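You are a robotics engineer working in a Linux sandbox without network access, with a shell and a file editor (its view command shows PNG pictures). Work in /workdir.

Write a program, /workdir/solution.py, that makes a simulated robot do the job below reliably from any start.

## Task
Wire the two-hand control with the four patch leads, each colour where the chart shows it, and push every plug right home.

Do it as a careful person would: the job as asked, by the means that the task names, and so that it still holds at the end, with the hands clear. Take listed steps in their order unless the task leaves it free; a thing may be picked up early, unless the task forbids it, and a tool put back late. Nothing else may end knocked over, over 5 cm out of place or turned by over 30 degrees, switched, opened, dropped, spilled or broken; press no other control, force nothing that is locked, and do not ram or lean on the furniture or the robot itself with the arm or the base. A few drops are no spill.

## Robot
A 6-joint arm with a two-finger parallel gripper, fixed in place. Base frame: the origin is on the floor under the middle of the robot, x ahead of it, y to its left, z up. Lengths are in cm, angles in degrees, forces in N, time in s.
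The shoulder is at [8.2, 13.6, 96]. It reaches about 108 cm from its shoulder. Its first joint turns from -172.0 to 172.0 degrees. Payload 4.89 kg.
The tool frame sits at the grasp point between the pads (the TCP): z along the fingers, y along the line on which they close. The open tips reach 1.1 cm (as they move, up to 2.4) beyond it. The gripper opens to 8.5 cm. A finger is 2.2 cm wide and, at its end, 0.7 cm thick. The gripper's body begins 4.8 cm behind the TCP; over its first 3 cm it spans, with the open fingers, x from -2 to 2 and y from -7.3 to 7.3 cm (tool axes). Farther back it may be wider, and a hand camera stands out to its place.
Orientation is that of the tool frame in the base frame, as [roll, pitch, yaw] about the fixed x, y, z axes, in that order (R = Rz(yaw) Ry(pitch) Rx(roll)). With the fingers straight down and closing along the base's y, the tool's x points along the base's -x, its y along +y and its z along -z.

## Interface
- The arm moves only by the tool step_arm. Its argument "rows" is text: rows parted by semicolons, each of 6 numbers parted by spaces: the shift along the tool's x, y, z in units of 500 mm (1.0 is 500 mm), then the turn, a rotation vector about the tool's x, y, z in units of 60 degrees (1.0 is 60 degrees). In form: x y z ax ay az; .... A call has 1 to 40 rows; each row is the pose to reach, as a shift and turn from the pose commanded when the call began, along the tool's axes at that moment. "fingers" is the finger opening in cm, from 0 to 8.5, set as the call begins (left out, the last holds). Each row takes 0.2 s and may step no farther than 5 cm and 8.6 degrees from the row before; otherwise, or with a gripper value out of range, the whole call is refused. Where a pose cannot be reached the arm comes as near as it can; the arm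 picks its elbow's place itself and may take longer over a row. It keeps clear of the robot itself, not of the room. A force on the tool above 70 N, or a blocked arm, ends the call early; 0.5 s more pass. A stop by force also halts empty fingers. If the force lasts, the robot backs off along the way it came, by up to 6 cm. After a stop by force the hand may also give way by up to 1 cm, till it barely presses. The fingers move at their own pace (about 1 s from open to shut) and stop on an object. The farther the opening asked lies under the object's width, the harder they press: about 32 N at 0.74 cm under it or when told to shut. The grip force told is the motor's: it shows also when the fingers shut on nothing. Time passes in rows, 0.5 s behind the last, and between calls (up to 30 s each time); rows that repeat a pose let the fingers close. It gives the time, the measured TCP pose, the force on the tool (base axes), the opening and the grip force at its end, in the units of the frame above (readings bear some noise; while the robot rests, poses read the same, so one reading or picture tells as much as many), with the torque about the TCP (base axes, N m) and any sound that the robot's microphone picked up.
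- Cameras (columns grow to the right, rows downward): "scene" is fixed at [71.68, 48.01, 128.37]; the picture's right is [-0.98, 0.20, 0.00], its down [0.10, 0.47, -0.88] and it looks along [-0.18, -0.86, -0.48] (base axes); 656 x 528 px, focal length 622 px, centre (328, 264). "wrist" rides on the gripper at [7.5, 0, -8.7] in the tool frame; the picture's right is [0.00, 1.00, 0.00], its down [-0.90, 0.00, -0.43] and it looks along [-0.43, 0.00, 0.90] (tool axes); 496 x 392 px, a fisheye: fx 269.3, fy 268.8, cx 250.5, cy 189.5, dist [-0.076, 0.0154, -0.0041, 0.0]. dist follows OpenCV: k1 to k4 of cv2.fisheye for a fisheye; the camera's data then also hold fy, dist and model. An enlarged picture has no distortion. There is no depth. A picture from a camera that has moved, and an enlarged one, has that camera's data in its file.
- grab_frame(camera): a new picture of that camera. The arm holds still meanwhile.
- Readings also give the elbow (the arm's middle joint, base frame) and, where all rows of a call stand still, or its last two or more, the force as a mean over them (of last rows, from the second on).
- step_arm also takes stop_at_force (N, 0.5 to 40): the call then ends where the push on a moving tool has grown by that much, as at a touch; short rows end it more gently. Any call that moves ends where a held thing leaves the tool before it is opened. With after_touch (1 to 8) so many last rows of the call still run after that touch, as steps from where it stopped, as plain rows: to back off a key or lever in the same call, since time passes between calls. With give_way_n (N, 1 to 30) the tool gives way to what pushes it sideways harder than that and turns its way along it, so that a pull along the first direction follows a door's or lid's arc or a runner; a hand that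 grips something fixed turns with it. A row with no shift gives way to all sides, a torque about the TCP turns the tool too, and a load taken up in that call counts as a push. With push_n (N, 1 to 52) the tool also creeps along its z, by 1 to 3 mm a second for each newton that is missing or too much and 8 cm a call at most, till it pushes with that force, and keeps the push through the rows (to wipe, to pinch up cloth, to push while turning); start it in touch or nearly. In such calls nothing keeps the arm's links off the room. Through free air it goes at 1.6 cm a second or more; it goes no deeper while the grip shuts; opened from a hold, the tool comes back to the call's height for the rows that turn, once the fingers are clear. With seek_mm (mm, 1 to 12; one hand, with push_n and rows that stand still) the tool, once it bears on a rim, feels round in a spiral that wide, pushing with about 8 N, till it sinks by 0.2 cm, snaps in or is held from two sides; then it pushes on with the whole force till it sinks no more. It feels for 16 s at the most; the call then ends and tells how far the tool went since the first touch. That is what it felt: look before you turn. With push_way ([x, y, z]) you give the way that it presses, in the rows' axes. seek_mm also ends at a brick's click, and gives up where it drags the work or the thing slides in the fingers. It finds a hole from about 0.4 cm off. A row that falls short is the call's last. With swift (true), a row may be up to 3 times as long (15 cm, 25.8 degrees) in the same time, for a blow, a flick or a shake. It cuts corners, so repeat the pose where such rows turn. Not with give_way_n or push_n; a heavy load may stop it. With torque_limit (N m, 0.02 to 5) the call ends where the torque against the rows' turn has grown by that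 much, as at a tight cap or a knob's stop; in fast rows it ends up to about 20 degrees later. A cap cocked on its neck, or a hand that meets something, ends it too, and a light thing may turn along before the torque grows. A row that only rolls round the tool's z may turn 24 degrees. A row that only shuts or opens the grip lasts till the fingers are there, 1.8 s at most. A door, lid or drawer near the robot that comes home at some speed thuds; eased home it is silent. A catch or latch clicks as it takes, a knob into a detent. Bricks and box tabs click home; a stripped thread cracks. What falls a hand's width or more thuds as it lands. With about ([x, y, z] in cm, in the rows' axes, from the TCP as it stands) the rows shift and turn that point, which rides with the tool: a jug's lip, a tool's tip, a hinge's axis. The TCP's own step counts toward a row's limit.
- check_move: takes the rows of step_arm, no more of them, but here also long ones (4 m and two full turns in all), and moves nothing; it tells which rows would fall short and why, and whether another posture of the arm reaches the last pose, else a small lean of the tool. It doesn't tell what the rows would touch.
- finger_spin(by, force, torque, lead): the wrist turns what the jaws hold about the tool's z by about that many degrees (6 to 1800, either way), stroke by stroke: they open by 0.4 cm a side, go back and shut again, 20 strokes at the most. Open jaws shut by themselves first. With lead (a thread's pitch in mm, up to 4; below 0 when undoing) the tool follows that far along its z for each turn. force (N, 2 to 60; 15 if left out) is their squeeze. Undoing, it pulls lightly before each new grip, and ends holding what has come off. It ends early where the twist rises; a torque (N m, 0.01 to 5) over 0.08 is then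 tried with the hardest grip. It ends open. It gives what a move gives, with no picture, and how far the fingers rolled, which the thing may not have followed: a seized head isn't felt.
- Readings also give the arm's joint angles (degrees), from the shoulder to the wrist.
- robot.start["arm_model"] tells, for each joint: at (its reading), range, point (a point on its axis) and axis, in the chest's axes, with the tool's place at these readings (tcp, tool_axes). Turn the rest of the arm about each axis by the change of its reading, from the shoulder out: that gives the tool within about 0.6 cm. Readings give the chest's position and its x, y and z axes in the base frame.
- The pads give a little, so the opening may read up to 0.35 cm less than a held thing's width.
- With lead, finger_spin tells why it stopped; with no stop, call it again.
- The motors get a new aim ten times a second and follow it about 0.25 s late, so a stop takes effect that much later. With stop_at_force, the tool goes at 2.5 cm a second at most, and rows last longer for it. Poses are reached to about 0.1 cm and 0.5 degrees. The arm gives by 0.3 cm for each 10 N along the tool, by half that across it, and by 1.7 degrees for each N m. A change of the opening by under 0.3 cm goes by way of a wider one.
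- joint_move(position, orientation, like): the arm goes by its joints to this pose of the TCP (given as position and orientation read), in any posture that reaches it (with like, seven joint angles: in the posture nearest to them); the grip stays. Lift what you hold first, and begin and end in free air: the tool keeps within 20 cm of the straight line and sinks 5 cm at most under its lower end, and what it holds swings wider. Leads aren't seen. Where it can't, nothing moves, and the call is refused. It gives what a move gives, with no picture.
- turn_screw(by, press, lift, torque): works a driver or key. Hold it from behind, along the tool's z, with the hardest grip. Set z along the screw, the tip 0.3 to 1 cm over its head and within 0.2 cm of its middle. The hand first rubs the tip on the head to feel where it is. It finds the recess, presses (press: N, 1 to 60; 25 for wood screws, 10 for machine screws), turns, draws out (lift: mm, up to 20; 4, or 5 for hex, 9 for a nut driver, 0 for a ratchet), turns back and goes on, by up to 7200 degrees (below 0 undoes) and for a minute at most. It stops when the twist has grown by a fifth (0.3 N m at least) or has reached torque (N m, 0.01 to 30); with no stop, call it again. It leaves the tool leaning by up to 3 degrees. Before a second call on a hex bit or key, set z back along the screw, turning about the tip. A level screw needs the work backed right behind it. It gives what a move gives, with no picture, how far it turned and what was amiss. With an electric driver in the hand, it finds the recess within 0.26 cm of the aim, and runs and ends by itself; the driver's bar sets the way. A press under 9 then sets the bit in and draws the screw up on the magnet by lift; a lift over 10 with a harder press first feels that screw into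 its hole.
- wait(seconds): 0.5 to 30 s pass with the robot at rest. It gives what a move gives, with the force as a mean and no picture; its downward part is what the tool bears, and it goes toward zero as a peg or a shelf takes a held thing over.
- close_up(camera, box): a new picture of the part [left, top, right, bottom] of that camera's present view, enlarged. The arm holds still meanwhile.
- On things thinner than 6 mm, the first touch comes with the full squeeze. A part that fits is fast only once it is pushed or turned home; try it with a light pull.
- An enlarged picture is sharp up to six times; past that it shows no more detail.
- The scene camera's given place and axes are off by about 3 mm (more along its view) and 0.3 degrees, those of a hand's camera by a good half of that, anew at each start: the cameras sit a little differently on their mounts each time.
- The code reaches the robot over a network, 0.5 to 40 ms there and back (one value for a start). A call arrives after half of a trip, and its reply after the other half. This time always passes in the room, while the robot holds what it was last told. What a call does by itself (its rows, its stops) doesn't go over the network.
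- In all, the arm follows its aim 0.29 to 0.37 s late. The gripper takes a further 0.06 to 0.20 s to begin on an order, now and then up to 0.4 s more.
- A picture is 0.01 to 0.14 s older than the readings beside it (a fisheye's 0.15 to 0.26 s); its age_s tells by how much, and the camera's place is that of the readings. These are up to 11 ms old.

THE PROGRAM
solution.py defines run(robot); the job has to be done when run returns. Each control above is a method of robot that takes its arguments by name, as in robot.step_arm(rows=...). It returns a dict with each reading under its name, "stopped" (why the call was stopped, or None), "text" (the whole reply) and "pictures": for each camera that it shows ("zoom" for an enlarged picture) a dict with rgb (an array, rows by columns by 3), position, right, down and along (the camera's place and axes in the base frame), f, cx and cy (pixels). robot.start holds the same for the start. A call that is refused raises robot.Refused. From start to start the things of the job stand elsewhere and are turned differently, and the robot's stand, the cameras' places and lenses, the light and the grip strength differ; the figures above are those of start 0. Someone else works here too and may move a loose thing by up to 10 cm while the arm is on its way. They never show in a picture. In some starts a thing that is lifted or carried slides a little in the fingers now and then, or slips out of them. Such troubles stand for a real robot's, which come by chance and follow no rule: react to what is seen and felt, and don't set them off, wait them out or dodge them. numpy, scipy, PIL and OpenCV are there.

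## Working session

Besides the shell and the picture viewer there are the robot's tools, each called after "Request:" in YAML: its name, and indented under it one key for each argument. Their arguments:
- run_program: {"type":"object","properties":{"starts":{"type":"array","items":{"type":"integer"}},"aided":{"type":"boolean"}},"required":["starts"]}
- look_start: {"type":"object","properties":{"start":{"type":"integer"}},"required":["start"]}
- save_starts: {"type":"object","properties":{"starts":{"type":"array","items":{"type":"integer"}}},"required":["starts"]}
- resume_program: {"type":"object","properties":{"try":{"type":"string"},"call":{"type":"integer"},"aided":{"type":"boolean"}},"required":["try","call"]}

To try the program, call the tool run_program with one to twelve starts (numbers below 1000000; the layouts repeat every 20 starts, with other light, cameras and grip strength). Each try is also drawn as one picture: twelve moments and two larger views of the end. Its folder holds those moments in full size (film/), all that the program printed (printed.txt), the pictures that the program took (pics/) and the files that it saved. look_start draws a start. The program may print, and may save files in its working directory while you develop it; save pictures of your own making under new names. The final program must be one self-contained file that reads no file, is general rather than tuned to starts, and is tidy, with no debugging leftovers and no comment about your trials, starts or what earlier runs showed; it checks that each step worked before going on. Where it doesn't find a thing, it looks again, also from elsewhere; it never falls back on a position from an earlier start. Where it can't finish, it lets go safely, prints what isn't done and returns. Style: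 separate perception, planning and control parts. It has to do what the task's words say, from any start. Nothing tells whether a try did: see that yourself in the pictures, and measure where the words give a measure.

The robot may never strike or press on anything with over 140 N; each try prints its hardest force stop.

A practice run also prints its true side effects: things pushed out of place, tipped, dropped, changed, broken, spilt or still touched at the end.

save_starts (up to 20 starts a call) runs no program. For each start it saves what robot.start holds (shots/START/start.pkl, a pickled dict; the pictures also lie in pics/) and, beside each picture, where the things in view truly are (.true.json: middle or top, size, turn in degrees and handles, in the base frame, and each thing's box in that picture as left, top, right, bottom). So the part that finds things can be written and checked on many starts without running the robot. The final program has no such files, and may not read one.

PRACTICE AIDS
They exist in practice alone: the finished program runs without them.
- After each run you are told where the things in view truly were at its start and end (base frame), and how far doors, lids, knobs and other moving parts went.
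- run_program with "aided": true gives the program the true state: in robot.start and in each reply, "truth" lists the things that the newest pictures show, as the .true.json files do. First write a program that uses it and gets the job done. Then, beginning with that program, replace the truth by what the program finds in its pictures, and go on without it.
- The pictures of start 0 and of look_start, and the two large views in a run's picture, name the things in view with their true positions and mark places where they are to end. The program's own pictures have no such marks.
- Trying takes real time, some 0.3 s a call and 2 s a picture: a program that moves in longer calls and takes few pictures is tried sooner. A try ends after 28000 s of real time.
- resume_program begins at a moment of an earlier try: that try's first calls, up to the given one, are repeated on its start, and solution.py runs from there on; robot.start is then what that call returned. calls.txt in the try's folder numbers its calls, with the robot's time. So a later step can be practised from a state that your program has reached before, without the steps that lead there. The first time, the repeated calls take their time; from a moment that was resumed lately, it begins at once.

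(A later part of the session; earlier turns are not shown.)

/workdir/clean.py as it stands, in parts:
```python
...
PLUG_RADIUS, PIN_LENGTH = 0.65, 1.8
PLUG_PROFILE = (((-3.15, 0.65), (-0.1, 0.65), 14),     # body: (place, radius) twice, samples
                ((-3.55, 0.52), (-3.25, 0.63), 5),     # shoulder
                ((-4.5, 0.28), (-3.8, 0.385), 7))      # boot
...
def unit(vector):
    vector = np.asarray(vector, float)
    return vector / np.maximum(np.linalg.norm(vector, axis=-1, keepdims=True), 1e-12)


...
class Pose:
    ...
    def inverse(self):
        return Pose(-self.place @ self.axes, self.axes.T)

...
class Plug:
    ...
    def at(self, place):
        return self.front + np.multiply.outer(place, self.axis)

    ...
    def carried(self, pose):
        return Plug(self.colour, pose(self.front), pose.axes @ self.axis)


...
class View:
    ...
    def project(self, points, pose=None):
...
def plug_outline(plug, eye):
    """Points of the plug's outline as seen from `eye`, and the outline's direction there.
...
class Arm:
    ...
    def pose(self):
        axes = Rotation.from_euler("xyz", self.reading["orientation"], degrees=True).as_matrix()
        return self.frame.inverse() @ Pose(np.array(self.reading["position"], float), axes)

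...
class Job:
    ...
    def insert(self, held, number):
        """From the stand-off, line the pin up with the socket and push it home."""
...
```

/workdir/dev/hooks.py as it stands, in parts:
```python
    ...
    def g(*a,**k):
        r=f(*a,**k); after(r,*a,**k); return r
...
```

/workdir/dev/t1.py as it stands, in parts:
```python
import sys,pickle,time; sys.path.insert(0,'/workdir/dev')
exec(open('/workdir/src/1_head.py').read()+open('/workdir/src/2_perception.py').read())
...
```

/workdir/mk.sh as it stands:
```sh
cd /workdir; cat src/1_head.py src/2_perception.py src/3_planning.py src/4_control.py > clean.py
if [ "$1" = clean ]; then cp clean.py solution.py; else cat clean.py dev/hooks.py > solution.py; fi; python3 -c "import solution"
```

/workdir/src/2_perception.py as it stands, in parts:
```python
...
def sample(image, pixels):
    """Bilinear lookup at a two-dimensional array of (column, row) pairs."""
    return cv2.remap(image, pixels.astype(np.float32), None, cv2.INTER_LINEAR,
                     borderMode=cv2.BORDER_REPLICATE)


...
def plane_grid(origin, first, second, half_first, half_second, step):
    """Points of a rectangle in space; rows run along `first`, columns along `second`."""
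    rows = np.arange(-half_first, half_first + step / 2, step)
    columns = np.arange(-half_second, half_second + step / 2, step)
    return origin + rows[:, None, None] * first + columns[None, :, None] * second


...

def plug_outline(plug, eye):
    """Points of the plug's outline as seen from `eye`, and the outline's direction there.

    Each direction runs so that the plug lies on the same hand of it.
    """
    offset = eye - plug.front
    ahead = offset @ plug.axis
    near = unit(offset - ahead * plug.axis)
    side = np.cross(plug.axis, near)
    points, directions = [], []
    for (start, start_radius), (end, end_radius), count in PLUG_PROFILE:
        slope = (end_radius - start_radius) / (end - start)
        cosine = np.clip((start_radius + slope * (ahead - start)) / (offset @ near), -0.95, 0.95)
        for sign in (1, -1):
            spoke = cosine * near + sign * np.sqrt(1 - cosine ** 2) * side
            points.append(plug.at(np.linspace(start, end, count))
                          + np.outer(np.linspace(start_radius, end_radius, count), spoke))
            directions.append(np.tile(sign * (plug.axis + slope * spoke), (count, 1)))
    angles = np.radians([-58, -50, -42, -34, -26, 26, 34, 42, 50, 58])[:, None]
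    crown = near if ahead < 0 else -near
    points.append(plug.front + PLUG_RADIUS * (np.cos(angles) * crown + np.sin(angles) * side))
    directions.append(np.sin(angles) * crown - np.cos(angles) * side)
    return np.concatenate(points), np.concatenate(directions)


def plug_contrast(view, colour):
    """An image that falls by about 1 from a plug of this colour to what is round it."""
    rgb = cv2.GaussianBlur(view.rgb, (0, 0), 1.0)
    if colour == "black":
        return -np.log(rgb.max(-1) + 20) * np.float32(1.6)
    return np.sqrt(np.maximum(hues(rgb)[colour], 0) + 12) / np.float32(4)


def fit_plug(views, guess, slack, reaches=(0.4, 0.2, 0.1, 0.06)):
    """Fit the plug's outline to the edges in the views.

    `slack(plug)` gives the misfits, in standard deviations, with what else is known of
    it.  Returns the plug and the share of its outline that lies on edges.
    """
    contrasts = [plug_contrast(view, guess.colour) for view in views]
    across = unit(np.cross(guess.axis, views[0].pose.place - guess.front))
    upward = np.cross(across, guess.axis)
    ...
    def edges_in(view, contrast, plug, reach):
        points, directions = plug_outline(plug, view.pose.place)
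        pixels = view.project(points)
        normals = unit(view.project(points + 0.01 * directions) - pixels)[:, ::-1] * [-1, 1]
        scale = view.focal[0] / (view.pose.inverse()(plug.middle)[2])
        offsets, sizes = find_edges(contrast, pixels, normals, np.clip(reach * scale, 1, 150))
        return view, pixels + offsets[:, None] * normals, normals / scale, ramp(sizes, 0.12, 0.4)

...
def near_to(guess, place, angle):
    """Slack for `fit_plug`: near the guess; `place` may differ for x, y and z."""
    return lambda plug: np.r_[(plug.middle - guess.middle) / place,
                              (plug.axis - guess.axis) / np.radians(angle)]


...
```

```bash
cd /workdir && for s in 3 13; do echo == $s; grep -v "seat \|socket " runs/007_start$s/log.txt | cut -c1-170 | sed -n '4,200p' | grep -v "held (False,).*moved \[-\?0.[01]"; done
```

```text
== 3
[17 25s] survey [-8.0, 24.0] [('red', [-11.0, 11.0], 0), ('red', [-12.0, 17.0], 0), ('blue', [7.0, 47.0], -85)]
[19 29s] survey [-8.0, -24.0] [('black', [-4.0, -27.0], 0), ('black', [-4.0, -21.0], 5)]
[21 32s] survey [8.0, -33.0] [('yellow', [32.0, -10.0], -170), ('yellow', [23.0, -12.0], -85)]
[23 36s] survey [-11.0, 11.0] [('red', [-11.0, 11.0], 0), ('red', [-11.0, 17.0], 0)]
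[28 41s] loose red c[-10.1, 11.35, 0.64] h2 s-0.2 ERR[-0.06, 0.13, 0.03] dh0 ds-0.2 1.0
[28 41s] grasp (1.2, 2.6, True, [-0.0, 0.0, 2.03], [-0.0, -0.1, -0.99])
[44 66s] press True [1.87, 6.78, 3.93]
[50 73s] survey [-9.0, 9.0] [('red', [-10.0, 18.0], 40)]
[55 79s] loose red c[-9.45, 18.5, 0.7] h40 s-0.2 ERR[-0.14, 0.07, -0.01] dh-0 ds-0.2 1.0
[55 79s] grasp (1.4, 2.6, True, [0.0, -0.0, 2.16], [-0.0, -0.0, -1.0])
[68 98s] press False [0.08, 16.0, 4.15]
[69 98s] held (True,) red c[-2.66, 16.07, 4.2] h-0 s-0.1 ERR[-0.07, 0.13, -0.0] dh0 ds-4.1 0.77 moved [0.04, 0.06, -0.05] w 1.19
[76 111s] press True [1.8, 16.02, 4.25]
[82 120s] survey [-4.0, -27.0] [('black', [-4.0, -21.0], 5), ('black', [-4.0, -27.0], 0), ('black', [5.0, -19.0], -10)]
[87 126s] loose black c[-3.41, -21.2, 0.6] h4 s-1.4 ERR[-0.01, 0.05, -0.01] dh1 ds-1.4 0.9
[87 126s] grasp (1.3, 2.6, True, [0.0, 0.0, 2.05], [-0.02, -0.11, -0.99])
[99 147s] press False [0.11, -2.58, 4.14]
[100 147s] held (True,) black c[-2.66, -2.58, 4.18] h1 s-0.4 ERR[-0.02, 0.15, -0.12] dh1 ds-3.4 0.69 moved [0.07, 0.02, -0.03] w 1.28
[105 153s] press False [0.04, -2.26, 4.17]
[106 153s] held (True,) black c[-2.66, -2.3, 4.27] h1 s0.3 ERR[-0.01, 0.15, -0.04] dh1 ds-2.7 0.73 moved [-0.01, 0.03, -0.11] w 1.28
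[109 155s] !! stopped in row 3: it sank and bears again, or is held from two sides; the commanded pose is now the measured one snap
[111 166s] press True [1.83, -2.35, 3.94]
[117 173s] survey [-5.0, -14.0] [('black', [-12.0, -20.0], -55)]
[121 178s] loose black c[-11.78, -21.18, 0.8] h-60 s-9.6 ERR[-0.1, 0.13, -0.01] dh4 ds1.4 0.62
[121 178s] grasp (1.4, 2.6, True, [-0.0, -0.0, 2.16], [-0.08, 0.14, -0.99])
[128 189s] held (False,) black c[-11.52, -21.25, 0.62] h-58 s-15.8 ERR[0.08, -0.01, -0.19] dh4 ds-4.8 0.63 moved [-0.2, 0.12, 0.44] w 1.27
[135 204s] press True [1.81, -15.99, 3.91]
[141 214s] survey [7.0, 47.0] []
[143 217s] survey [8.0, 33.0] [('blue', [7.0, 47.0], -85), ('blue', [8.0, 45.0], 175)]
[143 217s] survey [20.0, 40.0] []
[145 220s] survey [-16.0, 40.0] []
[147 222s] survey [-8.0, 24.0] []
[149 225s] survey [-20.0, 12.0] []
[151 228s] survey [8.0, 0.0] []
[153 231s] survey [-9.0, 0.0] [('blue', [-13.0, -18.0], 25)]
[155 234s] survey [-13.0, -18.0, 1.0] [('blue', [-13.0, -18.0], 25), ('blue', [-13.0, -31.0], -5)]
[160 239s] loose blue c[-12.07, -17.5, 0.7] h26 s0.1 ERR[-0.05, 0.06, -0.01] dh0 ds0.1 0.99
[160 239s] grasp (1.6, 2.6, True, [-0.0, -0.0, 1.98], [-0.04, 0.09, -0.99])
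[174 259s] press False [-0.02, -6.79, 4.4]
[175 259s] held (True,) blue c[-2.72, -6.85, 4.41] h0 s-0.9 ERR[-0.06, -0.02, -0.1] dh0 ds-2.9 0.85 moved [-0.0, -0.06, 0.04] w 1.24
[180 266s] press False [-0.02, -6.75, 4.25]
[181 266s] held (True,) blue c[-2.7, -6.7, 4.29] h-0 s0.2 ERR[-0.11, 0.06, -0.02] dh1 ds-2.8 0.84 moved [-0.03, 0.04, -0.05] w 1.24
[186 270s] !! stopped in row 3: it sank and bears again, or is held from two sides; the commanded pose is now the measured one snap
[188 285s] press True [1.81, -6.84, 4.04]
[194 292s] survey [-10.0, -14.0] [('blue', [-13.0, -28.0], -70)]
[199 299s] loose blue c[-12.31, -28.98, 0.67] h-71 s-0.2 ERR[-0.06, -0.04, -0.04] dh0 ds-0.2 0.94
[199 299s] grasp (1.2, 2.6, True, [-0.0, -0.0, 2.01], [-0.1, -0.03, -0.99])
[214 327s] press True [1.83, 2.36, 4.05]
[218 332s] survey [32.0, -10.0] []
[220 334s] survey [8.0, 0.0] [('yellow', [24.0, 12.0], 20)]
[222 337s] survey [24.0, 12.0, 1.0] [('yellow', [9.0, 32.0], 0), ('yellow', [37.0, 9.0], -5), ('yellow', [23.0, 10.0], 180)]
[226 343s] loose yellow c[9.78, 31.99, 0.62] h-1 s-0.1 ERR[-0.04, 0.04, 0.02] dh0 ds-0.1 0.99
[226 343s] grasp (1.2, 2.6, True, [-0.0, -0.0, 2.03], [-0.0, -0.1, -0.99])
[241 371s] press True [1.87, 11.57, 3.99]
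[247 378s] survey [3.0, 24.0] [('yellow', [-5.0, 18.0], 40), ('yellow', [-11.0, 13.0], 150), ('yellow', [22.0, 5.0], 90), ('yellow', [-7.0, 10.0], -20)]
[251 383s] loose yellow c[-3.83, 19.06, 0.66] h41 s-0.2 ERR[-0.04, 0.08, -0.04] dh0 ds-0.2 0.88
[251 383s] grasp (14.4, 2.6, False, [-1.04, 0.0, 2.94], [0.38, 0.33, -0.87])
[255 391s] loose None 0.17
Lead yellow: the fingers met something beside the plug.
[263 404s] survey [-5.0, 18.0] [('yellow', [-5.0, 18.0], 45), ('yellow', [-14.0, 15.0], 145)]
[267 410s] loose yellow c[-3.83, 19.08, 0.6] h42 s-0.4 ERR[-0.03, 0.1, -0.11] dh0 ds-0.4 0.91
[267 410s] grasp (8.3, 2.6, False, [1.16, 0.3, 2.15], [0.16, -0.11, -0.98])
[271 416s] loose None 0.19
[286 442s] survey [-6.0, 24.0] [('yellow', [-7.0, 23.0], 45), ('yellow', [-5.0, 10.0], -10)]
[290 447s] loose yellow c[-6.27, 24.15, 0.71] h45 s-0.2 ERR[-0.09, 0.08, 0.1] dh-0 ds-0.2 1.0
[290 447s] grasp (1.4, 2.6, True, [0.0, -0.0, 2.16], [-0.0, -0.0, -1.0])
[305 474s] press True [1.74, -11.61, 3.99]
All eight plugs are right home.
== 13
[14 20s] survey [-8.0, 24.0] [('red', [-13.0, 14.0], -35), ('red', [-9.0, 19.0], -35), ('yellow', [-5.0, 31.0], -10), ('yellow', [-4.0, 37.0], -10)]
[16 25s] survey [-8.0, -24.0] [('blue', [4.0, -34.0], -15), ('blue', [2.0, -27.0], -15), ('black', [-9.0, -16.0], 25), ('black', [-4.0, -24.0], 15)]
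[18 27s] survey [-9.0, -16.0] [('black', [-9.0, -16.0], 25), ('black', [-4.0, -24.0], 15)]
[22 32s] loose None 0.58
[27 39s] loose None 0.56
[30 45s] survey [-8.0, -24.0] [('black', [-8.0, -16.0], 25), ('black', [-4.0, -24.0], 15)]
[34 50s] loose black c[-7.67, -15.56, 0.5] h27 s-1.4 ERR[-0.02, -0.1, -0.17] dh0 ds-1.4 0.63
[34 50s] grasp (1.3, 2.6, True, [0.0, -0.0, 2.05], [0.03, -0.1, -0.99])
[46 71s] press False [0.12, -2.32, 4.21]
[47 71s] held (True,) black c[-2.64, -2.33, 4.34] h-1 s0.8 ERR[0.06, -0.16, -0.24] dh-1 ds-1.2 0.68 moved [0.06, -0.04, -0.16] w 1.27
[53 82s] press True [1.84, -2.48, 4.01]
[59 89s] survey [-8.0, -11.0] [('black', [-5.0, -21.0], -45)]
[64 95s] loose None 0.58
[66 101s] survey [-9.0, 0.0] [('black', [-5.0, -21.0], -40)]
[68 104s] survey [-5.0, -21.0, 1.0] [('black', [-5.0, -21.0], -45)]
[72 109s] loose black c[-4.62, -21.72, 0.52] h-43 s-1.0 ERR[-0.02, -0.1, -0.26] dh0 ds-1.0 0.62
[72 109s] grasp (3.8, 3.3, True, [-0.45, 0.13, 2.33], [0.17, -0.28, -0.95])
[87 138s] press True [1.91, -16.06, 4.1]
[93 147s] survey [-13.0, 14.0] [('red', [-9.0, 18.0], -35), ('red', [-13.0, 13.0], -35)]
[98 152s] loose red c[-11.62, 12.84, 0.7] h-34 s-0.2 ERR[-0.01, -0.12, 0.03] dh0 ds-0.2 1.0
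[98 152s] grasp (1.4, 2.6, True, [0.0, 0.0, 2.16], [-0.0, 0.0, -1.0])
[109 169s] press False [-0.01, 6.88, 4.27]
[110 169s] held (True,) red c[-2.69, 6.87, 4.31] h-0 s0.4 ERR[0.08, -0.08, -0.16] dh-0 ds-3.6 0.87 moved [-0.03, -0.02, -0.06] w 1.28
[115 180s] press True [2.32, 6.79, 3.93]
[121 188s] survey [-10.0, 11.0] [('red', [-9.0, 18.0], 30)]
[126 194s] loose red c[-7.42, 18.36, 0.64] h30 s-0.2 ERR[0.02, -0.05, -0.14] dh-0 ds-0.2 1.0
[126 194s] grasp (1.2, 2.6, True, [-0.0, -0.0, 2.03], [0.05, -0.09, -0.99])
[138 213s] press False [0.04, 16.0, 4.06]
[139 213s] held (True,) red c[-2.68, 15.97, 4.12] h0 s-0.4 ERR[-0.05, -0.03, -0.15] dh0 ds-4.4 0.87 moved [0.01, -0.02, -0.04] w 1.27
[144 220s] press False [-0.02, 16.06, 4.23]
[145 220s] held (True,) red c[-2.7, 16.04, 4.21] h0 s-0.1 ERR[-0.01, -0.03, -0.16] dh0 ds-5.1 0.85 moved [-0.01, -0.03, 0.02] w 1.27
[149 223s] !! stopped in row 3: it sank and bears again, or is held from two sides; the commanded pose is now the measured one snap
[151 231s] press True [1.76, 16.0, 3.89]
[157 240s] survey [4.0, -34.0] [('blue', [4.0, -34.0], -15), ('blue', [4.0, -28.0], -15)]
[161 245s] loose blue c[5.36, -28.02, 0.73] h-16 s-0.1 ERR[-0.0, -0.11, -0.05] dh0 ds-0.1 1.0
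[161 245s] grasp (1.4, 2.6, True, [-0.0, -0.0, 2.16], [-0.0, 0.0, -1.0])
[170 256s] !! stopped in row 14: the held thing left the tool; the commanded pose is now the measured one thud
Lead blue: the plug slipped out of the fingers.
[173 262s] survey [-0.0, -19.0] [('blue', [4.0, -33.0], -30), ('blue', [4.0, -28.0], -40)]
[177 267s] loose blue c[5.03, -28.42, 0.65] h-37 s-0.2 ERR[0.02, -0.02, -0.13] dh-0 ds-0.2 1.0
[177 267s] grasp (1.2, 2.6, True, [-0.0, 0.0, 2.03], [-0.07, -0.08, -0.99])
[188 291s] press True [1.77, -6.79, 4.02]
[194 298s] survey [-0.0, -19.0] [('blue', [-6.0, -22.0], -35)]
[199 304s] loose blue c[-5.2, -23.18, 0.73] h-37 s-0.1 ERR[0.04, -0.08, -0.05] dh0 ds-0.1 1.0
[199 304s] grasp (1.4, 2.6, True, [-0.0, -0.0, 2.16], [-0.0, 0.0, -1.0])
[213 330s] press True [1.74, 2.39, 4.08]
[219 339s] survey [-5.0, 31.0] [('yellow', [-5.0, 31.0], -10), ('yellow', [-4.0, 37.0], -10), ('yellow', [-15.0, 55.0], -100)]
[224 345s] loose yellow c[-4.0, 30.98, 0.65] h-11 s-0.1 ERR[-0.02, -0.08, -0.03] dh-0 ds-0.1 1.0
[224 345s] grasp (1.2, 2.6, True, [0.0, 0.0, 2.03], [-0.02, -0.1, -0.99])
[236 366s] press False [-0.02, 11.59, 4.15]
[237 366s] held (True,) yellow c[-2.7, 11.62, 4.18] h-0 s0.8 ERR[-0.0, -0.06, -0.1] dh-1 ds-5.2 0.9 moved [-0.01, 0.03, -0.07] w 1.28
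[242 372s] press False [0.0, 11.59, 4.22]
[243 372s] held (True,) yellow c[-2.7, 11.58, 4.24] h-0 s0.3 ERR[-0.0, -0.11, -0.13] dh-0 ds-5.7 0.89 moved [0.01, -0.04, -0.03] w 1.28
[247 376s] !! stopped in row 3: it sank and bears again, or is held from two sides; the commanded pose is now the measured one snap
[249 386s] press True [1.76, 11.61, 3.83]
[255 393s] survey [-6.0, 23.0] [('yellow', [-8.0, 30.0], 50), ('yellow', [-6.0, 10.0], -5)]
[260 399s] loose yellow c[-7.18, 30.95, 0.61] h49 s-0.3 ERR[0.04, -0.11, -0.17] dh-0 ds-0.3 1.0
[260 399s] grasp (1.3, 2.6, True, [-0.0, -0.0, 2.03], [-0.08, 0.07, -0.99])
[273 422s] press False [0.1, -11.59, 4.15]
[274 422s] held (True,) yellow c[-2.67, -11.63, 4.21] h-0 s-0.7 ERR[0.02, -0.13, -0.17] dh1 ds-3.7 0.92 moved [0.07, -0.04, -0.03] w 1.25
[281 435s] press True [1.74, -11.6, 4.04]
All eight plugs are right home.
```

```bash
cd /workdir && mkdir -p data && for d in runs/006_start1 runs/007_start*; do n=$(basename $d); mkdir -p data/$n; cp $d/*.pkl $d/log.txt data/$n/; done; du -sh data; df -h /workdir | tail -1
cat > dev/load.py <<'E'
import sys,glob,pickle,cv2,numpy as np
sys.path.insert(0,'/workdir'); sys.path.insert(0,'/workdir/dev')
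import clean as C
from clean import *
def _full(o):
    if isinstance(o,tuple) and len(o)==2 and isinstance(o[0],str) and isinstance(o[1],dict):
        cls=getattr(C,o[0]); x=cls.__new__(cls); x.__dict__.update({k:_full(v) for k,v in o[1].items()})
        if o[0]=='View': x.rgb=cv2.imdecode(x.rgb,1).astype(np.float32)
        return x
    if isinstance(o,list): return [_full(v) for v in o]
    return o
def load(f): return {k:_full(v) for k,v in pickle.load(open(f,'rb')).items()}
def files(kind,pat='*'): return sorted(glob.glob(f'/workdir/data/{pat}/d*_{kind}.pkl'))
def short(f): return f.split('/')[-2].replace('_start',':')+'/'+f.split('/')[-1][1:5]
def r(x,n=2): return np.round(np.asarray(x,float),n).tolist()
def draw(view,plugs=(),label='',size=400,gain=1.0):
    im=np.clip(view.rgb*gain,0,255).astype(np.uint8).copy(); s=size/im.shape[1]
    im=cv2.resize(im,None,fx=s,fy=s,interpolation=cv2.INTER_AREA if s<1 else cv2.INTER_LINEAR)
    for p,col in zip(plugs,[(0,255,0),(255,0,255),(0,255,255),(255,255,255)]*3):
        if p is None: continue
        for q in list(view.project(plug_outline(p,view.pose.place)[0]))+[view.project(p.tip)]:
            cv2.circle(im,tuple(int(round(v)) for v in (q+.5)*s-.5),1,col,-1)
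    cv2.putText(im,label,(2,12),0,0.42,(255,255,255),1)
    return im
def sheet(ims,cols,out):
    h=max(i.shape[0] for i in ims); w=max(i.shape[1] for i in ims)
    S=np.zeros((h*((len(ims)+cols-1)//cols),w*cols,3),np.uint8)
    for k,i in enumerate(ims): S[k//cols*h:k//cols*h+i.shape[0],k%cols*w:k%cols*w+i.shape[1]]=i
    cv2.imwrite('/workdir/v/'+out,S[...,::-1])
E
cat > dev/t2.py <<'E'
from load import *
# truth in tool frame, along each grasp
for run in sorted(glob.glob('/workdir/data/*')):
    last=None
    for f in sorted(glob.glob(run+'/d*_held.pkl')):
        d=load(f); v=d['views'][0]; g=d['guess']
        T=[t.carried(v.tool.inverse()) for t in d['truth'] if t.colour==g.colour]
        if not T: continue
        t=min(T,key=lambda t:np.linalg.norm(t.middle-g.middle))
        sl=np.degrees(np.arctan2(t.axis[2],-t.axis[0]))
        if v.tool.place[2]<4: ref=(t.middle,sl)
        elif np.linalg.norm(t.middle-ref[0])>0.18 or abs(sl-ref[1])>2.5: print(short(f),g.colour,'slide',r(t.middle-ref[0]),round(sl-ref[1],1),'now',r(t.middle))
E
cd dev && python3 t2.py
```

```text
233M	data
/dev/vda        252G  2.2G   79G   3% /
007:13/0232 yellow slide [0.05, -0.03, 0.09] -8.7 now [0.08, -0.07, 2.03]
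007:13/0237 yellow slide [0.05, 0.02, 0.11] -8.9 now [0.07, -0.02, 2.04]
007:13/0243 yellow slide [0.06, 0.06, 0.08] -9.9 now [0.08, 0.02, 2.02]
007:14/0333 yellow slide [-0.07, 0.06, 0.07] -13.7 now [0.09, 0.01, 1.95]
007:14/0337 yellow slide [-0.07, 0.02, 0.1] -14.3 now [0.09, -0.03, 1.98]
007:14/0343 yellow slide [-0.05, -0.01, 0.07] -14.1 now [0.11, -0.06, 1.96]
007:14/0351 yellow slide [0.12, -0.1, 0.31] -52.3 now [0.28, -0.15, 2.19]
007:14/0358 yellow slide [0.12, -0.08, 0.33] -61.8 now [0.28, -0.13, 2.21]
007:14/0377 yellow slide [0.08, -0.05, 0.06] 4.0 now [-2.6, -0.02, 3.21]
007:8/0133 red slide [0.03, -0.04, 0.25] 6.4 now [-0.53, -0.04, 2.84]
007:8/0141 red slide [0.02, -0.03, 0.35] 6.1 now [-0.54, -0.04, 2.94]
007:8/0161 red slide [0.53, -0.0, -0.75] -18.8 now [-0.02, -0.01, 1.84]
007:8/0163 red slide [0.37, 0.19, -0.14] 25.3 now [-0.19, 0.18, 2.45]
007:8/0168 red slide [0.48, 0.15, -0.02] 42.7 now [-0.08, 0.15, 2.57]
```

```bash
cd /workdir && awk -F'[][ ]' '$2>=325 && $2<=420' runs/007_start14/log.txt | cut -c1-170; cat > dev/t3.py <<'E'
from load import *
ims=[]
for n in sys.argv[2:]:
    run,c=n.split('/'); f=f"/workdir/data/{run.replace(':','_start')}/d{int(c):04d}_held.pkl"
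    d=load(f); v=d['views'][0]; g=d['guess']
    t=min([t for t in d['truth'] if t.colour==g.colour],key=lambda t:np.linalg.norm(t.middle-v.tool(g.middle)),default=None)
    ims.append(draw(v,[d['out']],n,size=400,gain=1.3))
sheet(ims,4,sys.argv[1])
E
cd dev; python3 t3.py h1.png 007:14/331 007:14/333 007:14/337 007:14/351 007:8/131 007:8/133 007:8/141 007:8/163 007:13/41 007:13/43 007:13/47 007:13/232 || grep held ../runs/007_start13/log.txt | head -3
```

```text
[325 531s] loose yellow c[-7.54, 26.03, 0.66] h38 s0.1 ERR[0.07, -0.11, -0.13] dh-0 ds0.1 0.98
[325 531s] grasp (1.2, 2.6, True, [0.0, -0.0, 2.02], [0.06, -0.08, -0.99])
[331 540s] held (False,) yellow c[-7.56, 26.06, 0.59] h38 s-2.4 ERR[0.11, -0.01, -0.19] dh-0 ds-2.4 0.84 moved [0.01, -0.1, 0.18] w 1.28
[333 547s] held (False,) yellow c[-5.41, -11.69, 4.31] h0 s8.2 ERR[0.08, -0.06, -0.18] dh0 ds-7.8 0.82 moved [-0.02, 0.05, -0.6] w 1.28
[333 547s] socket [0.0, -0.02, -0.02]
[336 551s] press False [-0.04, -11.53, 4.1]
[337 551s] held (True,) yellow c[-2.71, -11.52, 4.15] h-0 s1.2 ERR[0.09, -0.02, -0.14] dh0 ds-6.8 0.85 moved [-0.02, 0.01, -0.11] w 1.28
[342 558s] press False [0.0, -11.64, 4.19]
[343 558s] held (True,) yellow c[-2.72, -11.65, 4.2] h-0 s-0.5 ERR[0.08, -0.01, -0.18] dh-0 ds-6.5 0.85 moved [0.02, -0.02, 0.01] w 1.28
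[350 586s] press False [1.13, -12.22, 3.86]
[351 586s] held (True,) yellow c[-2.67, -12.18, 3.99] h-3 s-1.6 ERR[-0.51, -0.04, -0.49] dh-14 ds-45.6 0.34 moved [1.11, -0.12, 0.09] w 1.25
[355 589s] !! stopped in row 3: it sank and bears again, or is held from two sides; the commanded pose is now the measured one None
[357 602s] press False [1.25, -11.29, 5.18]
[358 602s] held (True,) None 0.15 moved None w 1.25
[364 609s] survey [-8.0, 11.0] [('yellow', [-3.0, -9.0], -45), ('yellow', [-13.0, -4.0], 155)]
[366 612s] survey [-3.0, -9.0, 1.0] [('yellow', [-3.0, -9.0], -50)]
[370 617s] loose yellow c[-2.01, -10.32, 0.65] h-46 s-0.3 ERR[0.01, -0.02, -0.03] dh180 ds-0.3 0.92
[370 617s] grasp (3.5, 2.6, True, [-0.47, -0.0, 2.56], [0.3, -0.18, -0.94])
[375 625s] held (False,) yellow c[-2.05, -10.36, 0.62] h-46 s-1.8 ERR[0.04, 0.01, -0.17] dh180 ds-1.8 0.69 moved [0.03, 0.04, 0.09] w 1.27
[377 630s] held (False,) yellow c[-5.31, -11.61, 4.14] h0 s0.3 ERR[0.1, -0.05, -0.15] dh-176 ds-1.7 0.79 moved [-0.04, -0.03, -0.01] w 1.27
[377 630s] socket [0.0, 0.01, -0.01]
[381 639s] press True [1.77, -11.57, 4.21]
[385 644s] seat yellow c[-0.98, -11.62, 4.18] h0 s-0.6 ERR[0.06, -0.04, -0.11] dh-180 ds-0.6 1.0
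[387 647s] seat red c[-0.87, 16.0, 4.17] h-0 s-0.6 ERR[0.05, -0.0, -0.11] dh0 ds-0.6 1.0
[389 648s] seat yellow c[-0.89, 11.58, 4.18] h0 s-0.7 ERR[0.05, -0.03, -0.11] dh1 ds-0.7 1.0
[391 650s] seat red c[-0.87, 6.78, 4.18] h-0 s-1.1 ERR[0.09, -0.03, -0.11] dh0 ds-2.1 1.0
[393 653s] seat black c[-0.92, -2.44, 4.19] h0 s0.0 ERR[0.07, -0.05, -0.1] dh0 ds0.0 1.0
[395 655s] seat yellow c[-0.98, -11.63, 4.18] h0 s-0.9 ERR[0.05, -0.05, -0.11] dh-180 ds-0.9 1.0
[397 657s] seat black c[-0.97, -16.02, 4.19] h-0 s0.0 ERR[0.08, -0.06, -0.09] dh-0 ds-1.0 1.0
[399 661s] survey [7.0, 47.0] [('blue', [8.0, 46.0], 175), ('blue', [7.0, 47.0], -85)]
[404 671s] loose None 0.29
[409 685s] loose None 0.35
[412 692s] survey [8.0, 33.0] [('blue', [12.0, 54.0], -5), ('blue', [8.0, 54.0], -175)]
[414 695s] survey [12.0, 54.0, 1.0] [('blue', [13.0, 47.0], -95), ('blue', [13.0, 53.0], 95), ('blue', [12.0, 46.0], 5), ('blue', [7.0, 53.0], 85), ('blue', [12.0, 54.0],
[416 698s] survey [20.0, 40.0] [('blue', [13.0, 53.0], 95)]
[418 700s] survey [13.0, 53.0, 1.0] [('blue', [7.0, 53.0], 85), ('blue', [13.0, 53.0], 95)]
[40 61s] held (False,) black c[-7.51, -15.62, 0.4] h27 s-5.4 ERR[0.07, -0.08, -0.28] dh-1 ds-5.4 0.89 moved [-0.11, -0.08, 0.3] w 1.27
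[42 65s] held (False,) black c[-5.17, -2.41, 4.19] h-0 s3.0 ERR[0.07, -0.1, -0.29] dh-0 ds-3.0 0.77 moved [-0.04, -0.04, -0.17] w 1.27
[47 71s] held (True,) black c[-2.64, -2.33, 4.34] h-1 s0.8 ERR[0.06, -0.16, -0.24] dh-1 ds-1.2 0.68 moved [0.06, -0.04, -0.16] w 1.27Traceback (most recent call last):
  File "/workdir/dev/t3.py", line 5, in <module>
    d=load(f); v=d['views'][0]; g=d['guess']
  File "/workdir/dev/load.py", line 12, in load
    def load(f): return {k:_full(v) for k,v in pickle.load(open(f,'rb')).items()}
                                                           ~~~~^^^^^^^^
FileNotFoundError: [Errno 2] No such file or directory: '/workdir/data/007_start13/d0041_held.pkl'
```

```bash
cd /workdir/dev; python3 t3.py h1.png 007:14/331 007:14/333 007:14/337 007:14/351 007:8/131 007:8/133 007:8/141 007:8/163 007:13/40 007:13/42 007:13/47 007:13/232
```

```text
(no output)
```

View /workdir/v/h1.png

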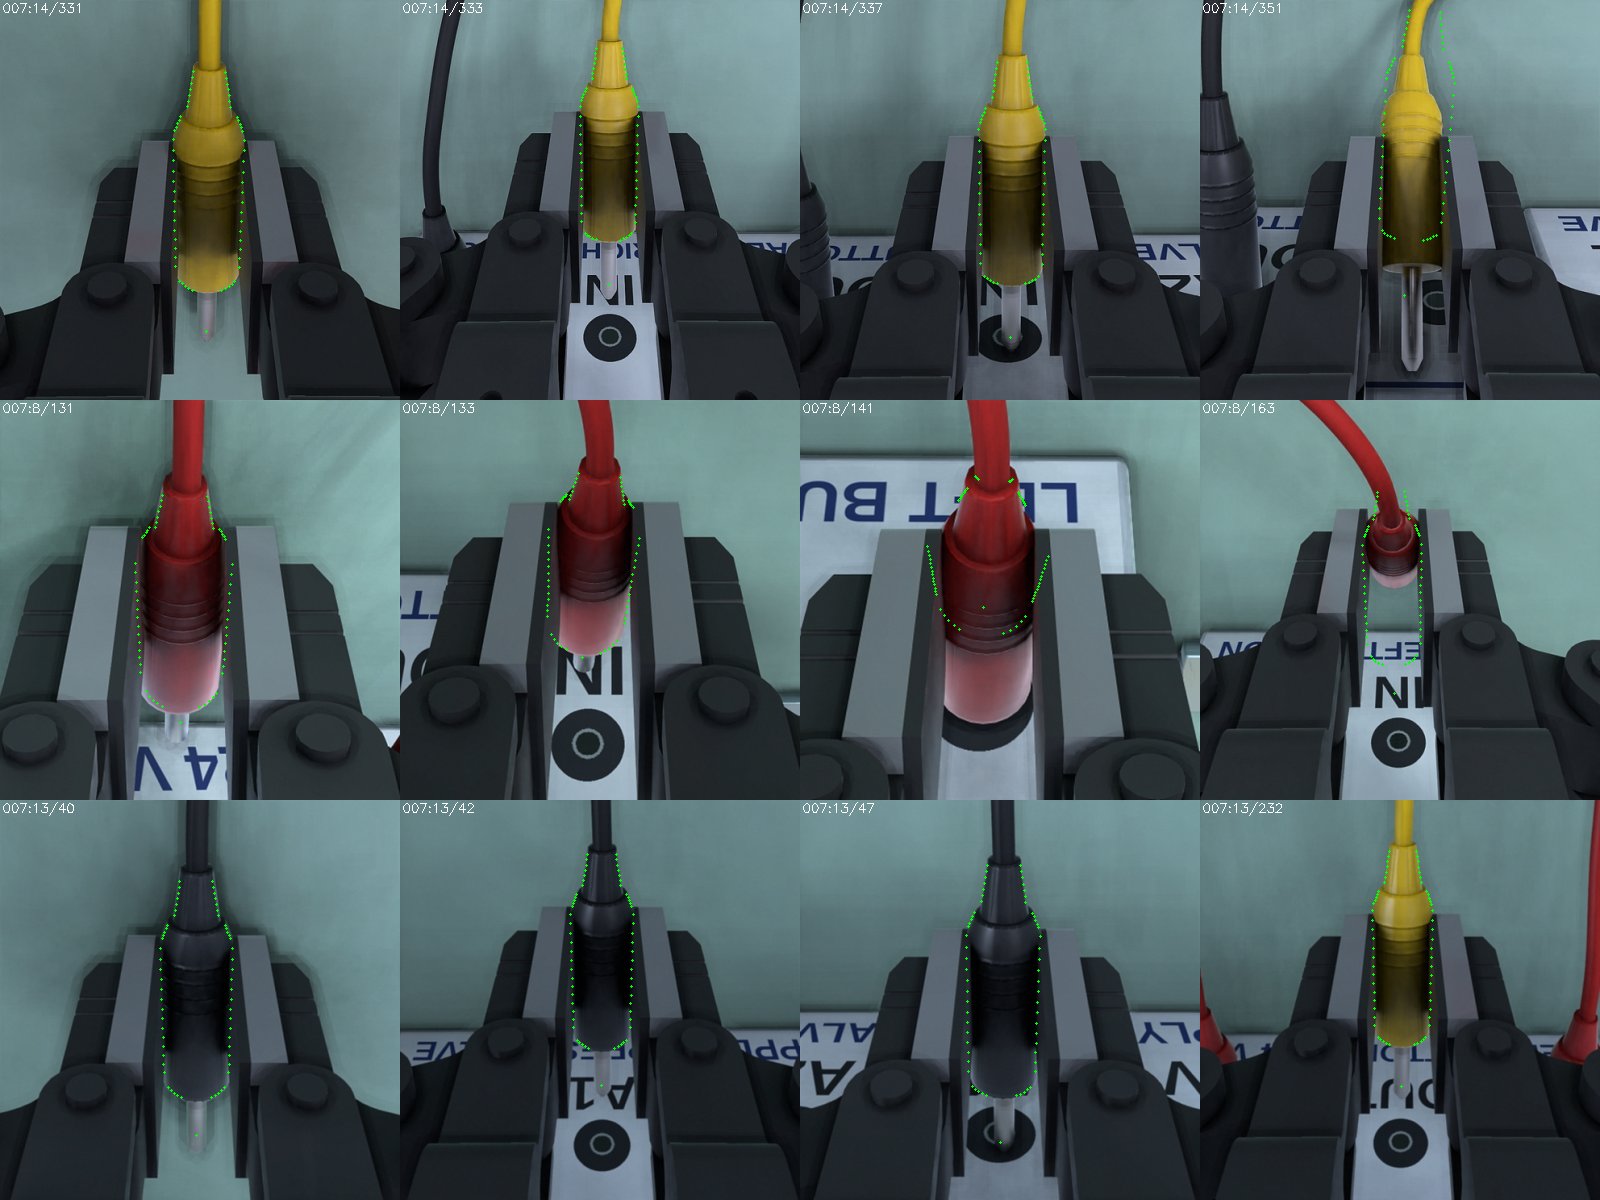

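```bash
cd /workdir/dev; cat > t4.py <<'E'
from load import *
ims=[]
for n in sys.argv[2:]:
    run,c=n.split('/'); f=f"/workdir/data/{run.replace(':','_start')}/d{int(c):04d}_held.pkl"
    d=load(f); v=d['views'][0]; g=d['guess']; print(v.rgb.shape,v.focal)
    im=draw(v,[g.carried(v.tool)],n,size=1000,gain=1.5); ims.append(im[100:950,380:660])
sheet(ims,6,sys.argv[1])
E
python3 t4.py h2.png 006:1/29 006:1/87 006:1/155 006:1/203 007:13/40 007:14/331
```

```text
(496, 496, 3) [847.7 847.7]
(496, 496, 3) [847.7 847.7]
(496, 496, 3) [837.4 837.4]
(496, 496, 3) [844.8 844.8]
(496, 496, 3) [849.2 849.2]
(496, 496, 3) [832.3 832.3]
```

View /workdir/v/h2.png

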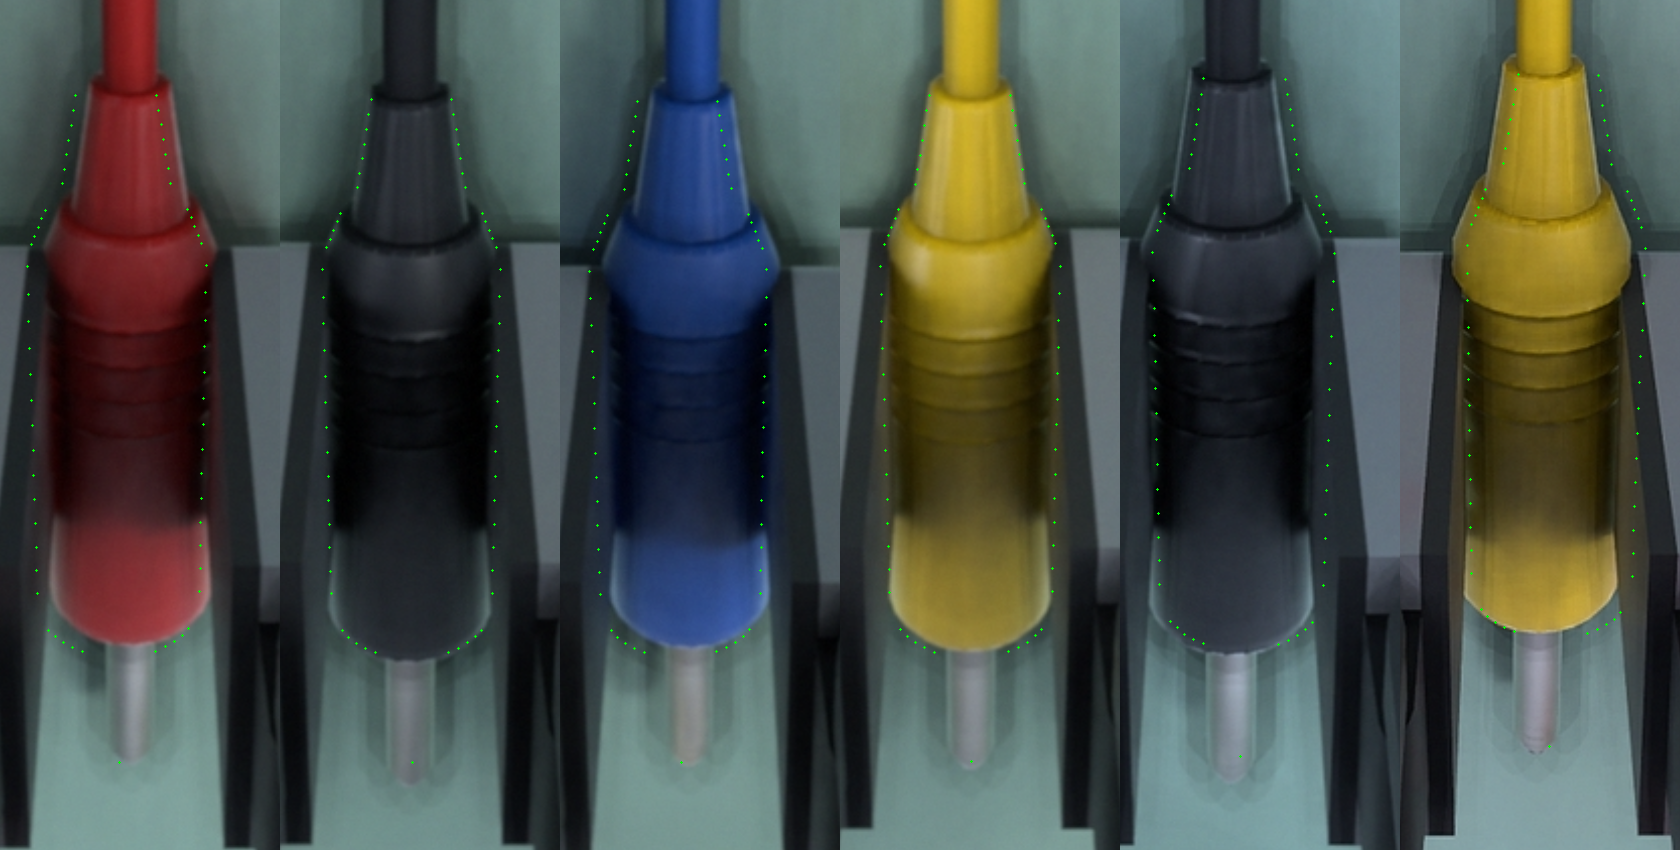

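```bash
cd /workdir && python3 - <<'E'
import re
p='src/2_perception.py'; s=open(p).read()
a=s.index('def plug_outline'); b=s.index('def plug_contrast')
s=s[:a]+'''def plug_outline(plug, eye, profile=PLUG_PROFILE):
    """Points of the plug's outline as seen from `eye`, and the outline's direction there.

    Each direction runs so that the plug lies on the same hand of it.
    """
    offset = eye - plug.front
    ahead = offset @ plug.axis
    near = unit(offset - ahead * plug.axis)
    side = np.cross(plug.axis, near)
    points, directions = [], []
    for (start, start_radius), (end, end_radius), count in profile:
        slope = (end_radius - start_radius) / (end - start)
        cosine = np.clip((start_radius + slope * (ahead - start)) / (offset @ near), -0.95, 0.95)
        for sign in (1, -1):
            spoke = cosine * near + sign * np.sqrt(1 - cosine ** 2) * side
            points.append(plug.at(np.linspace(start, end, count))
                          + np.outer(np.linspace(start_radius, end_radius, count), spoke))
            directions.append(np.tile(sign * (plug.axis + slope * spoke), (count, 1)))
    angles = np.radians([-58, -50, -42, -34, -26, 26, 34, 42, 50, 58])[:, None]
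    crown = near if ahead < 0 else -near
    points.append(plug.front + PLUG_RADIUS * (np.cos(angles) * crown + np.sin(angles) * side))
    directions.append(np.sin(angles) * crown - np.cos(angles) * side)
    return np.concatenate(points), np.concatenate(directions)


'''+s[b:]
s=s.replace("def fit_plug(views, guess, slack, reaches=(0.4, 0.2, 0.1, 0.06)):","def fit_plug(views, guess, slack, profile=PLUG_PROFILE, reaches=(0.4, 0.2, 0.1, 0.06)):")
s=s.replace("plug_outline(plug, view.pose.place)","plug_outline(plug, view.pose.place, profile)")
open(p,'w').write(s)
E
sh mk.sh; cd dev; cat > t5.py <<'E'
from load import *
def cases():
    for run in sorted(glob.glob('/workdir/data/00[67]*')):
        for f in sorted(glob.glob(run+'/d*_held.pkl')):
            d=load(f); v=d['views'][0]; g=d['guess']
            if v.tool.place[2]<4 or short(f)=='007:8/0161': ref=g; first=True
            else: first=False
            T=[t.carried(v.tool.inverse()) for t in d['truth'] if t.colour==g.colour]
            t=min(T,key=lambda t:np.linalg.norm(t.middle-g.middle))
            if t.axis@ref.axis<0.9: continue
            yield short(f),v,ref,t,first,d['args'][0]
sl=lambda p:np.degrees(np.arctan2(p.axis[2],-p.axis[0]))
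if __name__=='__main__':
    R={}
    for n,v,ref,t,first,face in cases():
        to=v.tool.inverse(); ih=near_to(ref,np.array([0.3,0.1,0.07]),np.array([10,2,10]))
        p,share=fit_plug([v],ref.carried(v.tool),lambda q:ih(q.carried(to)),PLUG_PROFILE[1:]); p=p.carried(to)
        R.setdefault((ref.colour,first),[]).append(np.r_[p.tip-t.tip,sl(p)-sl(t),ref.tip-t.tip,sl(ref)-sl(t),share])
        if abs(sl(p)-sl(t))>4 or share<0.7: print(n,r(p.tip-t.tip),round(sl(p)-sl(t),1),share)
    for k in sorted(R): print(k,len(R[k]),r(np.mean(R[k],0)),'\n     sd',r(np.std(R[k],0)))
E
time python3 t5.py
```

```text
006:1/0029 [0.13, 0.11, 0.37] 5.1 1.0
006:1/0031 [0.15, 0.03, 0.43] 6.2 1.0
006:1/0035 [0.17, -0.0, 0.27] 4.4 1.0
006:1/0056 [0.18, 0.04, 0.28] 4.4 1.0
006:1/0058 [0.14, -0.07, 0.38] 5.3 1.0
006:1/0063 [0.16, -0.09, 0.29] 4.3 1.0
006:1/0087 [-0.01, -0.1, 0.6] 7.2 0.9705882352941176
006:1/0093 [-0.01, 0.03, 0.46] 4.0 0.8823529411764706
006:1/0117 [0.05, -0.06, 0.61] 8.2 1.0
006:1/0119 [0.1, -0.03, 0.41] 5.3 1.0
006:1/0124 [0.11, -0.11, 0.41] 4.8 0.9117647058823529
006:1/0130 [0.11, -0.07, 0.42] 5.4 0.8529411764705882
006:1/0157 [0.22, -0.0, 0.27] 4.0 1.0
007:13/0040 [-0.01, -0.08, 0.59] 6.7 1.0
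007:13/0042 [-0.03, -0.09, 0.46] 4.1 0.9705882352941176
007:13/0105 [-0.06, -0.13, 0.37] 4.6 1.0
007:13/0107 [0.04, -0.04, 0.39] 5.6 1.0
007:13/0110 [-0.05, -0.09, 0.35] 4.1 1.0
007:13/0134 [0.02, -0.06, 0.32] 4.6 1.0
007:13/0136 [-0.01, -0.04, 0.47] 5.3 1.0
007:13/0139 [0.05, -0.03, 0.37] 4.4 1.0
007:13/0145 [0.02, -0.03, 0.4] 4.9 1.0
007:13/0232 [-0.0, -0.1, 0.38] 5.6 1.0
007:13/0237 [-0.03, -0.12, 0.34] 5.1 1.0
007:13/0243 [-0.04, -0.13, 0.41] 5.8 1.0
007:14/0033 [-0.14, -0.03, 0.67] 7.0 1.0
007:14/0035 [-0.14, -0.05, 0.49] 4.7 0.9705882352941176
007:14/0059 [-0.09, 0.09, 0.6] 8.2 1.0
007:14/0061 [-0.08, -0.14, 0.39] 4.8 1.0
007:14/0085 [-0.1, -0.02, 0.4] 4.1 1.0
007:14/0087 [-0.12, -0.04, 0.36] 5.2 1.0
007:14/0092 [-0.04, -0.05, 0.32] 4.3 1.0
007:14/0115 [0.01, -0.12, 0.32] 4.7 1.0
007:14/0117 [-0.06, -0.05, 0.41] 5.2 1.0
007:14/0121 [-0.1, 0.01, 0.33] 4.9 1.0
007:14/0127 [-0.04, -0.08, 0.33] 4.4 1.0
007:14/0333 [-0.12, -0.05, 0.47] 6.5 1.0
007:14/0337 [-0.16, -0.02, 0.43] 6.5 1.0
007:14/0343 [-0.16, -0.01, 0.48] 6.7 1.0
007:2/0037 [-0.18, 0.06, 0.53] 6.9 1.0
007:2/0039 [-0.2, 0.12, 0.41] 4.6 1.0
007:2/0044 [-0.22, 0.1, -0.22] -5.1 0.8235294117647058
007:2/0065 [-0.08, 0.14, 0.59] 7.6 1.0
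007:2/0067 [-0.18, 0.01, 0.39] 4.4 1.0
007:2/0070 [-0.16, 0.05, 0.43] 4.1 0.9411764705882353
007:2/0097 [-0.1, 0.15, 0.38] 4.0 1.0
007:2/0099 [-0.08, 0.05, 0.38] 4.9 1.0
007:2/0104 [-0.08, 0.1, 0.37] 4.4 1.0
007:2/0125 [-0.11, -0.03, 0.28] 5.2 1.0
007:2/0127 [-0.05, 0.07, 0.41] 6.3 1.0
007:3/0062 [0.05, 0.12, 0.23] 4.9 1.0
007:3/0064 [0.05, 0.08, 0.3] 5.3 1.0
007:3/0069 [0.06, 0.14, 0.24] 4.8 1.0
007:3/0095 [-0.02, 0.08, 0.57] 7.2 1.0
007:3/0097 [-0.03, 0.01, 0.34] 4.2 1.0
007:3/0100 [0.0, 0.13, 0.33] 4.5 0.9411764705882353
007:3/0128 [0.04, 0.06, 0.55] 7.2 1.0
007:3/0279 [-0.02, 0.1, 0.28] 3.8 0.6176470588235294
007:3/0298 [0.01, 0.15, 0.17] 4.2 1.0
007:3/0300 [0.12, 0.08, 0.24] 4.3 1.0
007:7/0028 [-0.14, -0.02, 0.26] 4.8 1.0
007:7/0030 [-0.06, -0.04, 0.38] 6.6 1.0
007:7/0035 [-0.06, -0.05, 0.36] 5.0 1.0
007:7/0061 [-0.07, -0.05, 0.26] 4.4 1.0
007:7/0063 [-0.11, -0.02, 0.34] 4.6 1.0
007:7/0068 [-0.08, 0.02, 0.39] 5.0 1.0
007:7/0074 [-0.05, -0.06, 0.37] 5.0 1.0
007:7/0099 [-0.28, -0.02, 0.65] 6.6 1.0
007:7/0104 [-0.2, -0.04, -0.21] -5.6 0.8529411764705882
007:7/0126 [-0.15, 0.07, 0.54] 8.0 1.0
007:7/0128 [-0.13, -0.08, 0.41] 4.8 0.9705882352941176
007:7/0133 [-0.15, -0.05, 0.44] 5.0 0.9705882352941176
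007:7/0251 [-0.0, -0.02, 0.24] 4.6 1.0
007:7/0274 [-0.05, -0.1, 0.31] 4.9 1.0
007:7/0276 [-0.04, -0.02, 0.28] 5.4 1.0
007:7/0298 [-0.07, -0.09, 0.21] 4.2 1.0
007:8/0043 [-0.17, -0.04, 0.56] 7.7 1.0
007:8/0045 [-0.1, -0.1, 0.46] 4.7 1.0
007:8/0070 [-0.18, -0.04, 0.6] 7.9 1.0
007:8/0072 [-0.14, -0.15, 0.41] 5.1 0.9705882352941176
007:8/0095 [-0.05, -0.05, 0.3] 4.4 1.0
007:8/0097 [-0.12, -0.12, 0.38] 4.1 1.0
007:8/0102 [0.01, -0.11, 0.35] 4.6 0.9705882352941176
007:8/0108 [-0.11, -0.14, 0.37] 4.2 1.0
007:8/0131 [0.18, -0.12, 0.24] 4.3 0.7647058823529411
007:8/0133 [0.39, -0.07, -0.01] 4.4 0.8235294117647058
007:8/0141 [-0.26, 0.03, -0.86] -7.7 0.6176470588235294
007:8/0161 [0.01, -0.07, 0.37] 4.9 1.0
007:8/0185 [-0.03, -0.09, 0.31] 4.3 1.0
007:8/0187 [-0.12, 0.02, 0.35] 4.5 1.0
007:8/0192 [-0.03, -0.05, 0.34] 4.6 1.0
007:8/0198 [-0.05, 0.03, 0.33] 4.5 1.0
('black', False) 24 [-0.08, -0.03, 0.32, 3.13, -0.0, -0.02, 0.21, 1.4, 0.94] 
     sd [0.1, 0.08, 0.2, 2.97, 0.09, 0.04, 0.1, 0.86, 0.06]
('black', True) 14 [-0.09, 0.0, 0.56, 6.87, -0.0, 0.02, 0.17, 1.27, 0.98] 
     sd [0.09, 0.08, 0.13, 2.02, 0.1, 0.05, 0.08, 0.79, 0.05]
('blue', False) 14 [0.05, -0.0, 0.23, 3.27, -0.0, 0.0, 0.03, 0.17, 0.99] 
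     sd [0.09, 0.07, 0.05, 0.86, 0.08, 0.04, 0.08, 0.39, 0.03]
('blue', True) 14 [0.01, 0.0, 0.2, 2.96, -0.01, -0.0, 0.02, 0.07, 1.0] 
     sd [0.08, 0.07, 0.08, 0.61, 0.08, 0.04, 0.07, 0.12, 0.02]
('red', False) 33 [-0.01, -0.02, 0.31, 4.47, -0.03, 0.02, 0.0, -0.22, 0.98] 
     sd [0.12, 0.06, 0.22, 2.24, 0.08, 0.07, 0.17, 1.26, 0.07]
('red', True) 16 [-0.01, -0.02, 0.31, 4.55, -0.01, 0.01, 0.03, 0.25, 0.99] 
     sd [0.1, 0.09, 0.05, 0.36, 0.08, 0.05, 0.06, 0.29, 0.06]
('yellow', False) 21 [-0.04, -0.02, 0.32, 4.07, -0.03, 0.0, 0.3, 3.48, 1.0] 
     sd [0.09, 0.07, 0.07, 1.47, 0.08, 0.04, 0.34, 5.29, 0.0]
('yellow', True) 15 [-0.0, -0.0, 0.25, 3.15, -0.02, 0.0, 0.07, 0.3, 0.97] 
     sd [0.07, 0.08, 0.05, 0.8, 0.08, 0.04, 0.09, 0.81, 0.1]
real	0m7.858s
user	0m7.805s
sys	0m0.220s
```

```bash
cd /workdir/dev; cat > t6.py <<'E'
from load import *
acc={}
for f in files('seat'):
    d=load(f); v=d['views'][0]; p=d['out']
    if p is None: continue
    side=unit(np.cross(Z,p.axis)); g=plane_grid(p.at(-2.5),side,p.axis,1.0,3.0,0.005)
    acc.setdefault(p.colour,[]).append(sample(v.rgb,v.project(g)))
print(v.focal,v.pose.place-p.front)
ims=[]
for c,a in acc.items():
    im=np.clip(np.mean(a,0)*1.5,0,255).astype(np.uint8).copy()
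    for x in np.arange(-5.5,0.51,0.1):
        u=int(round((x+5.5)/0.005)); big=abs(x*2-round(x*2))<1e-6
        cv2.line(im,(u,0),(u,30 if big else 12),(255,255,255),1)
        if big: cv2.putText(im,f'{x:.1f}',(u+2,42),0,0.45,(255,255,255),1)
    for (s,sr),(e,er),n in PLUG_PROFILE:
        for x,rr in zip(np.linspace(s,e,n),np.linspace(sr,er,n)):
            for sg in (1,-1): cv2.circle(im,(int((x+5.5)/0.005),int(200+sg*rr/0.005)),1,(0,255,0),-1)
    ims.append(im[:350])
sheet(ims,1,'p1.png')
E
python3 t6.py
```

```text
[1160.7 1160.7] [-2.45774988  0.10420405 21.03365379]
```

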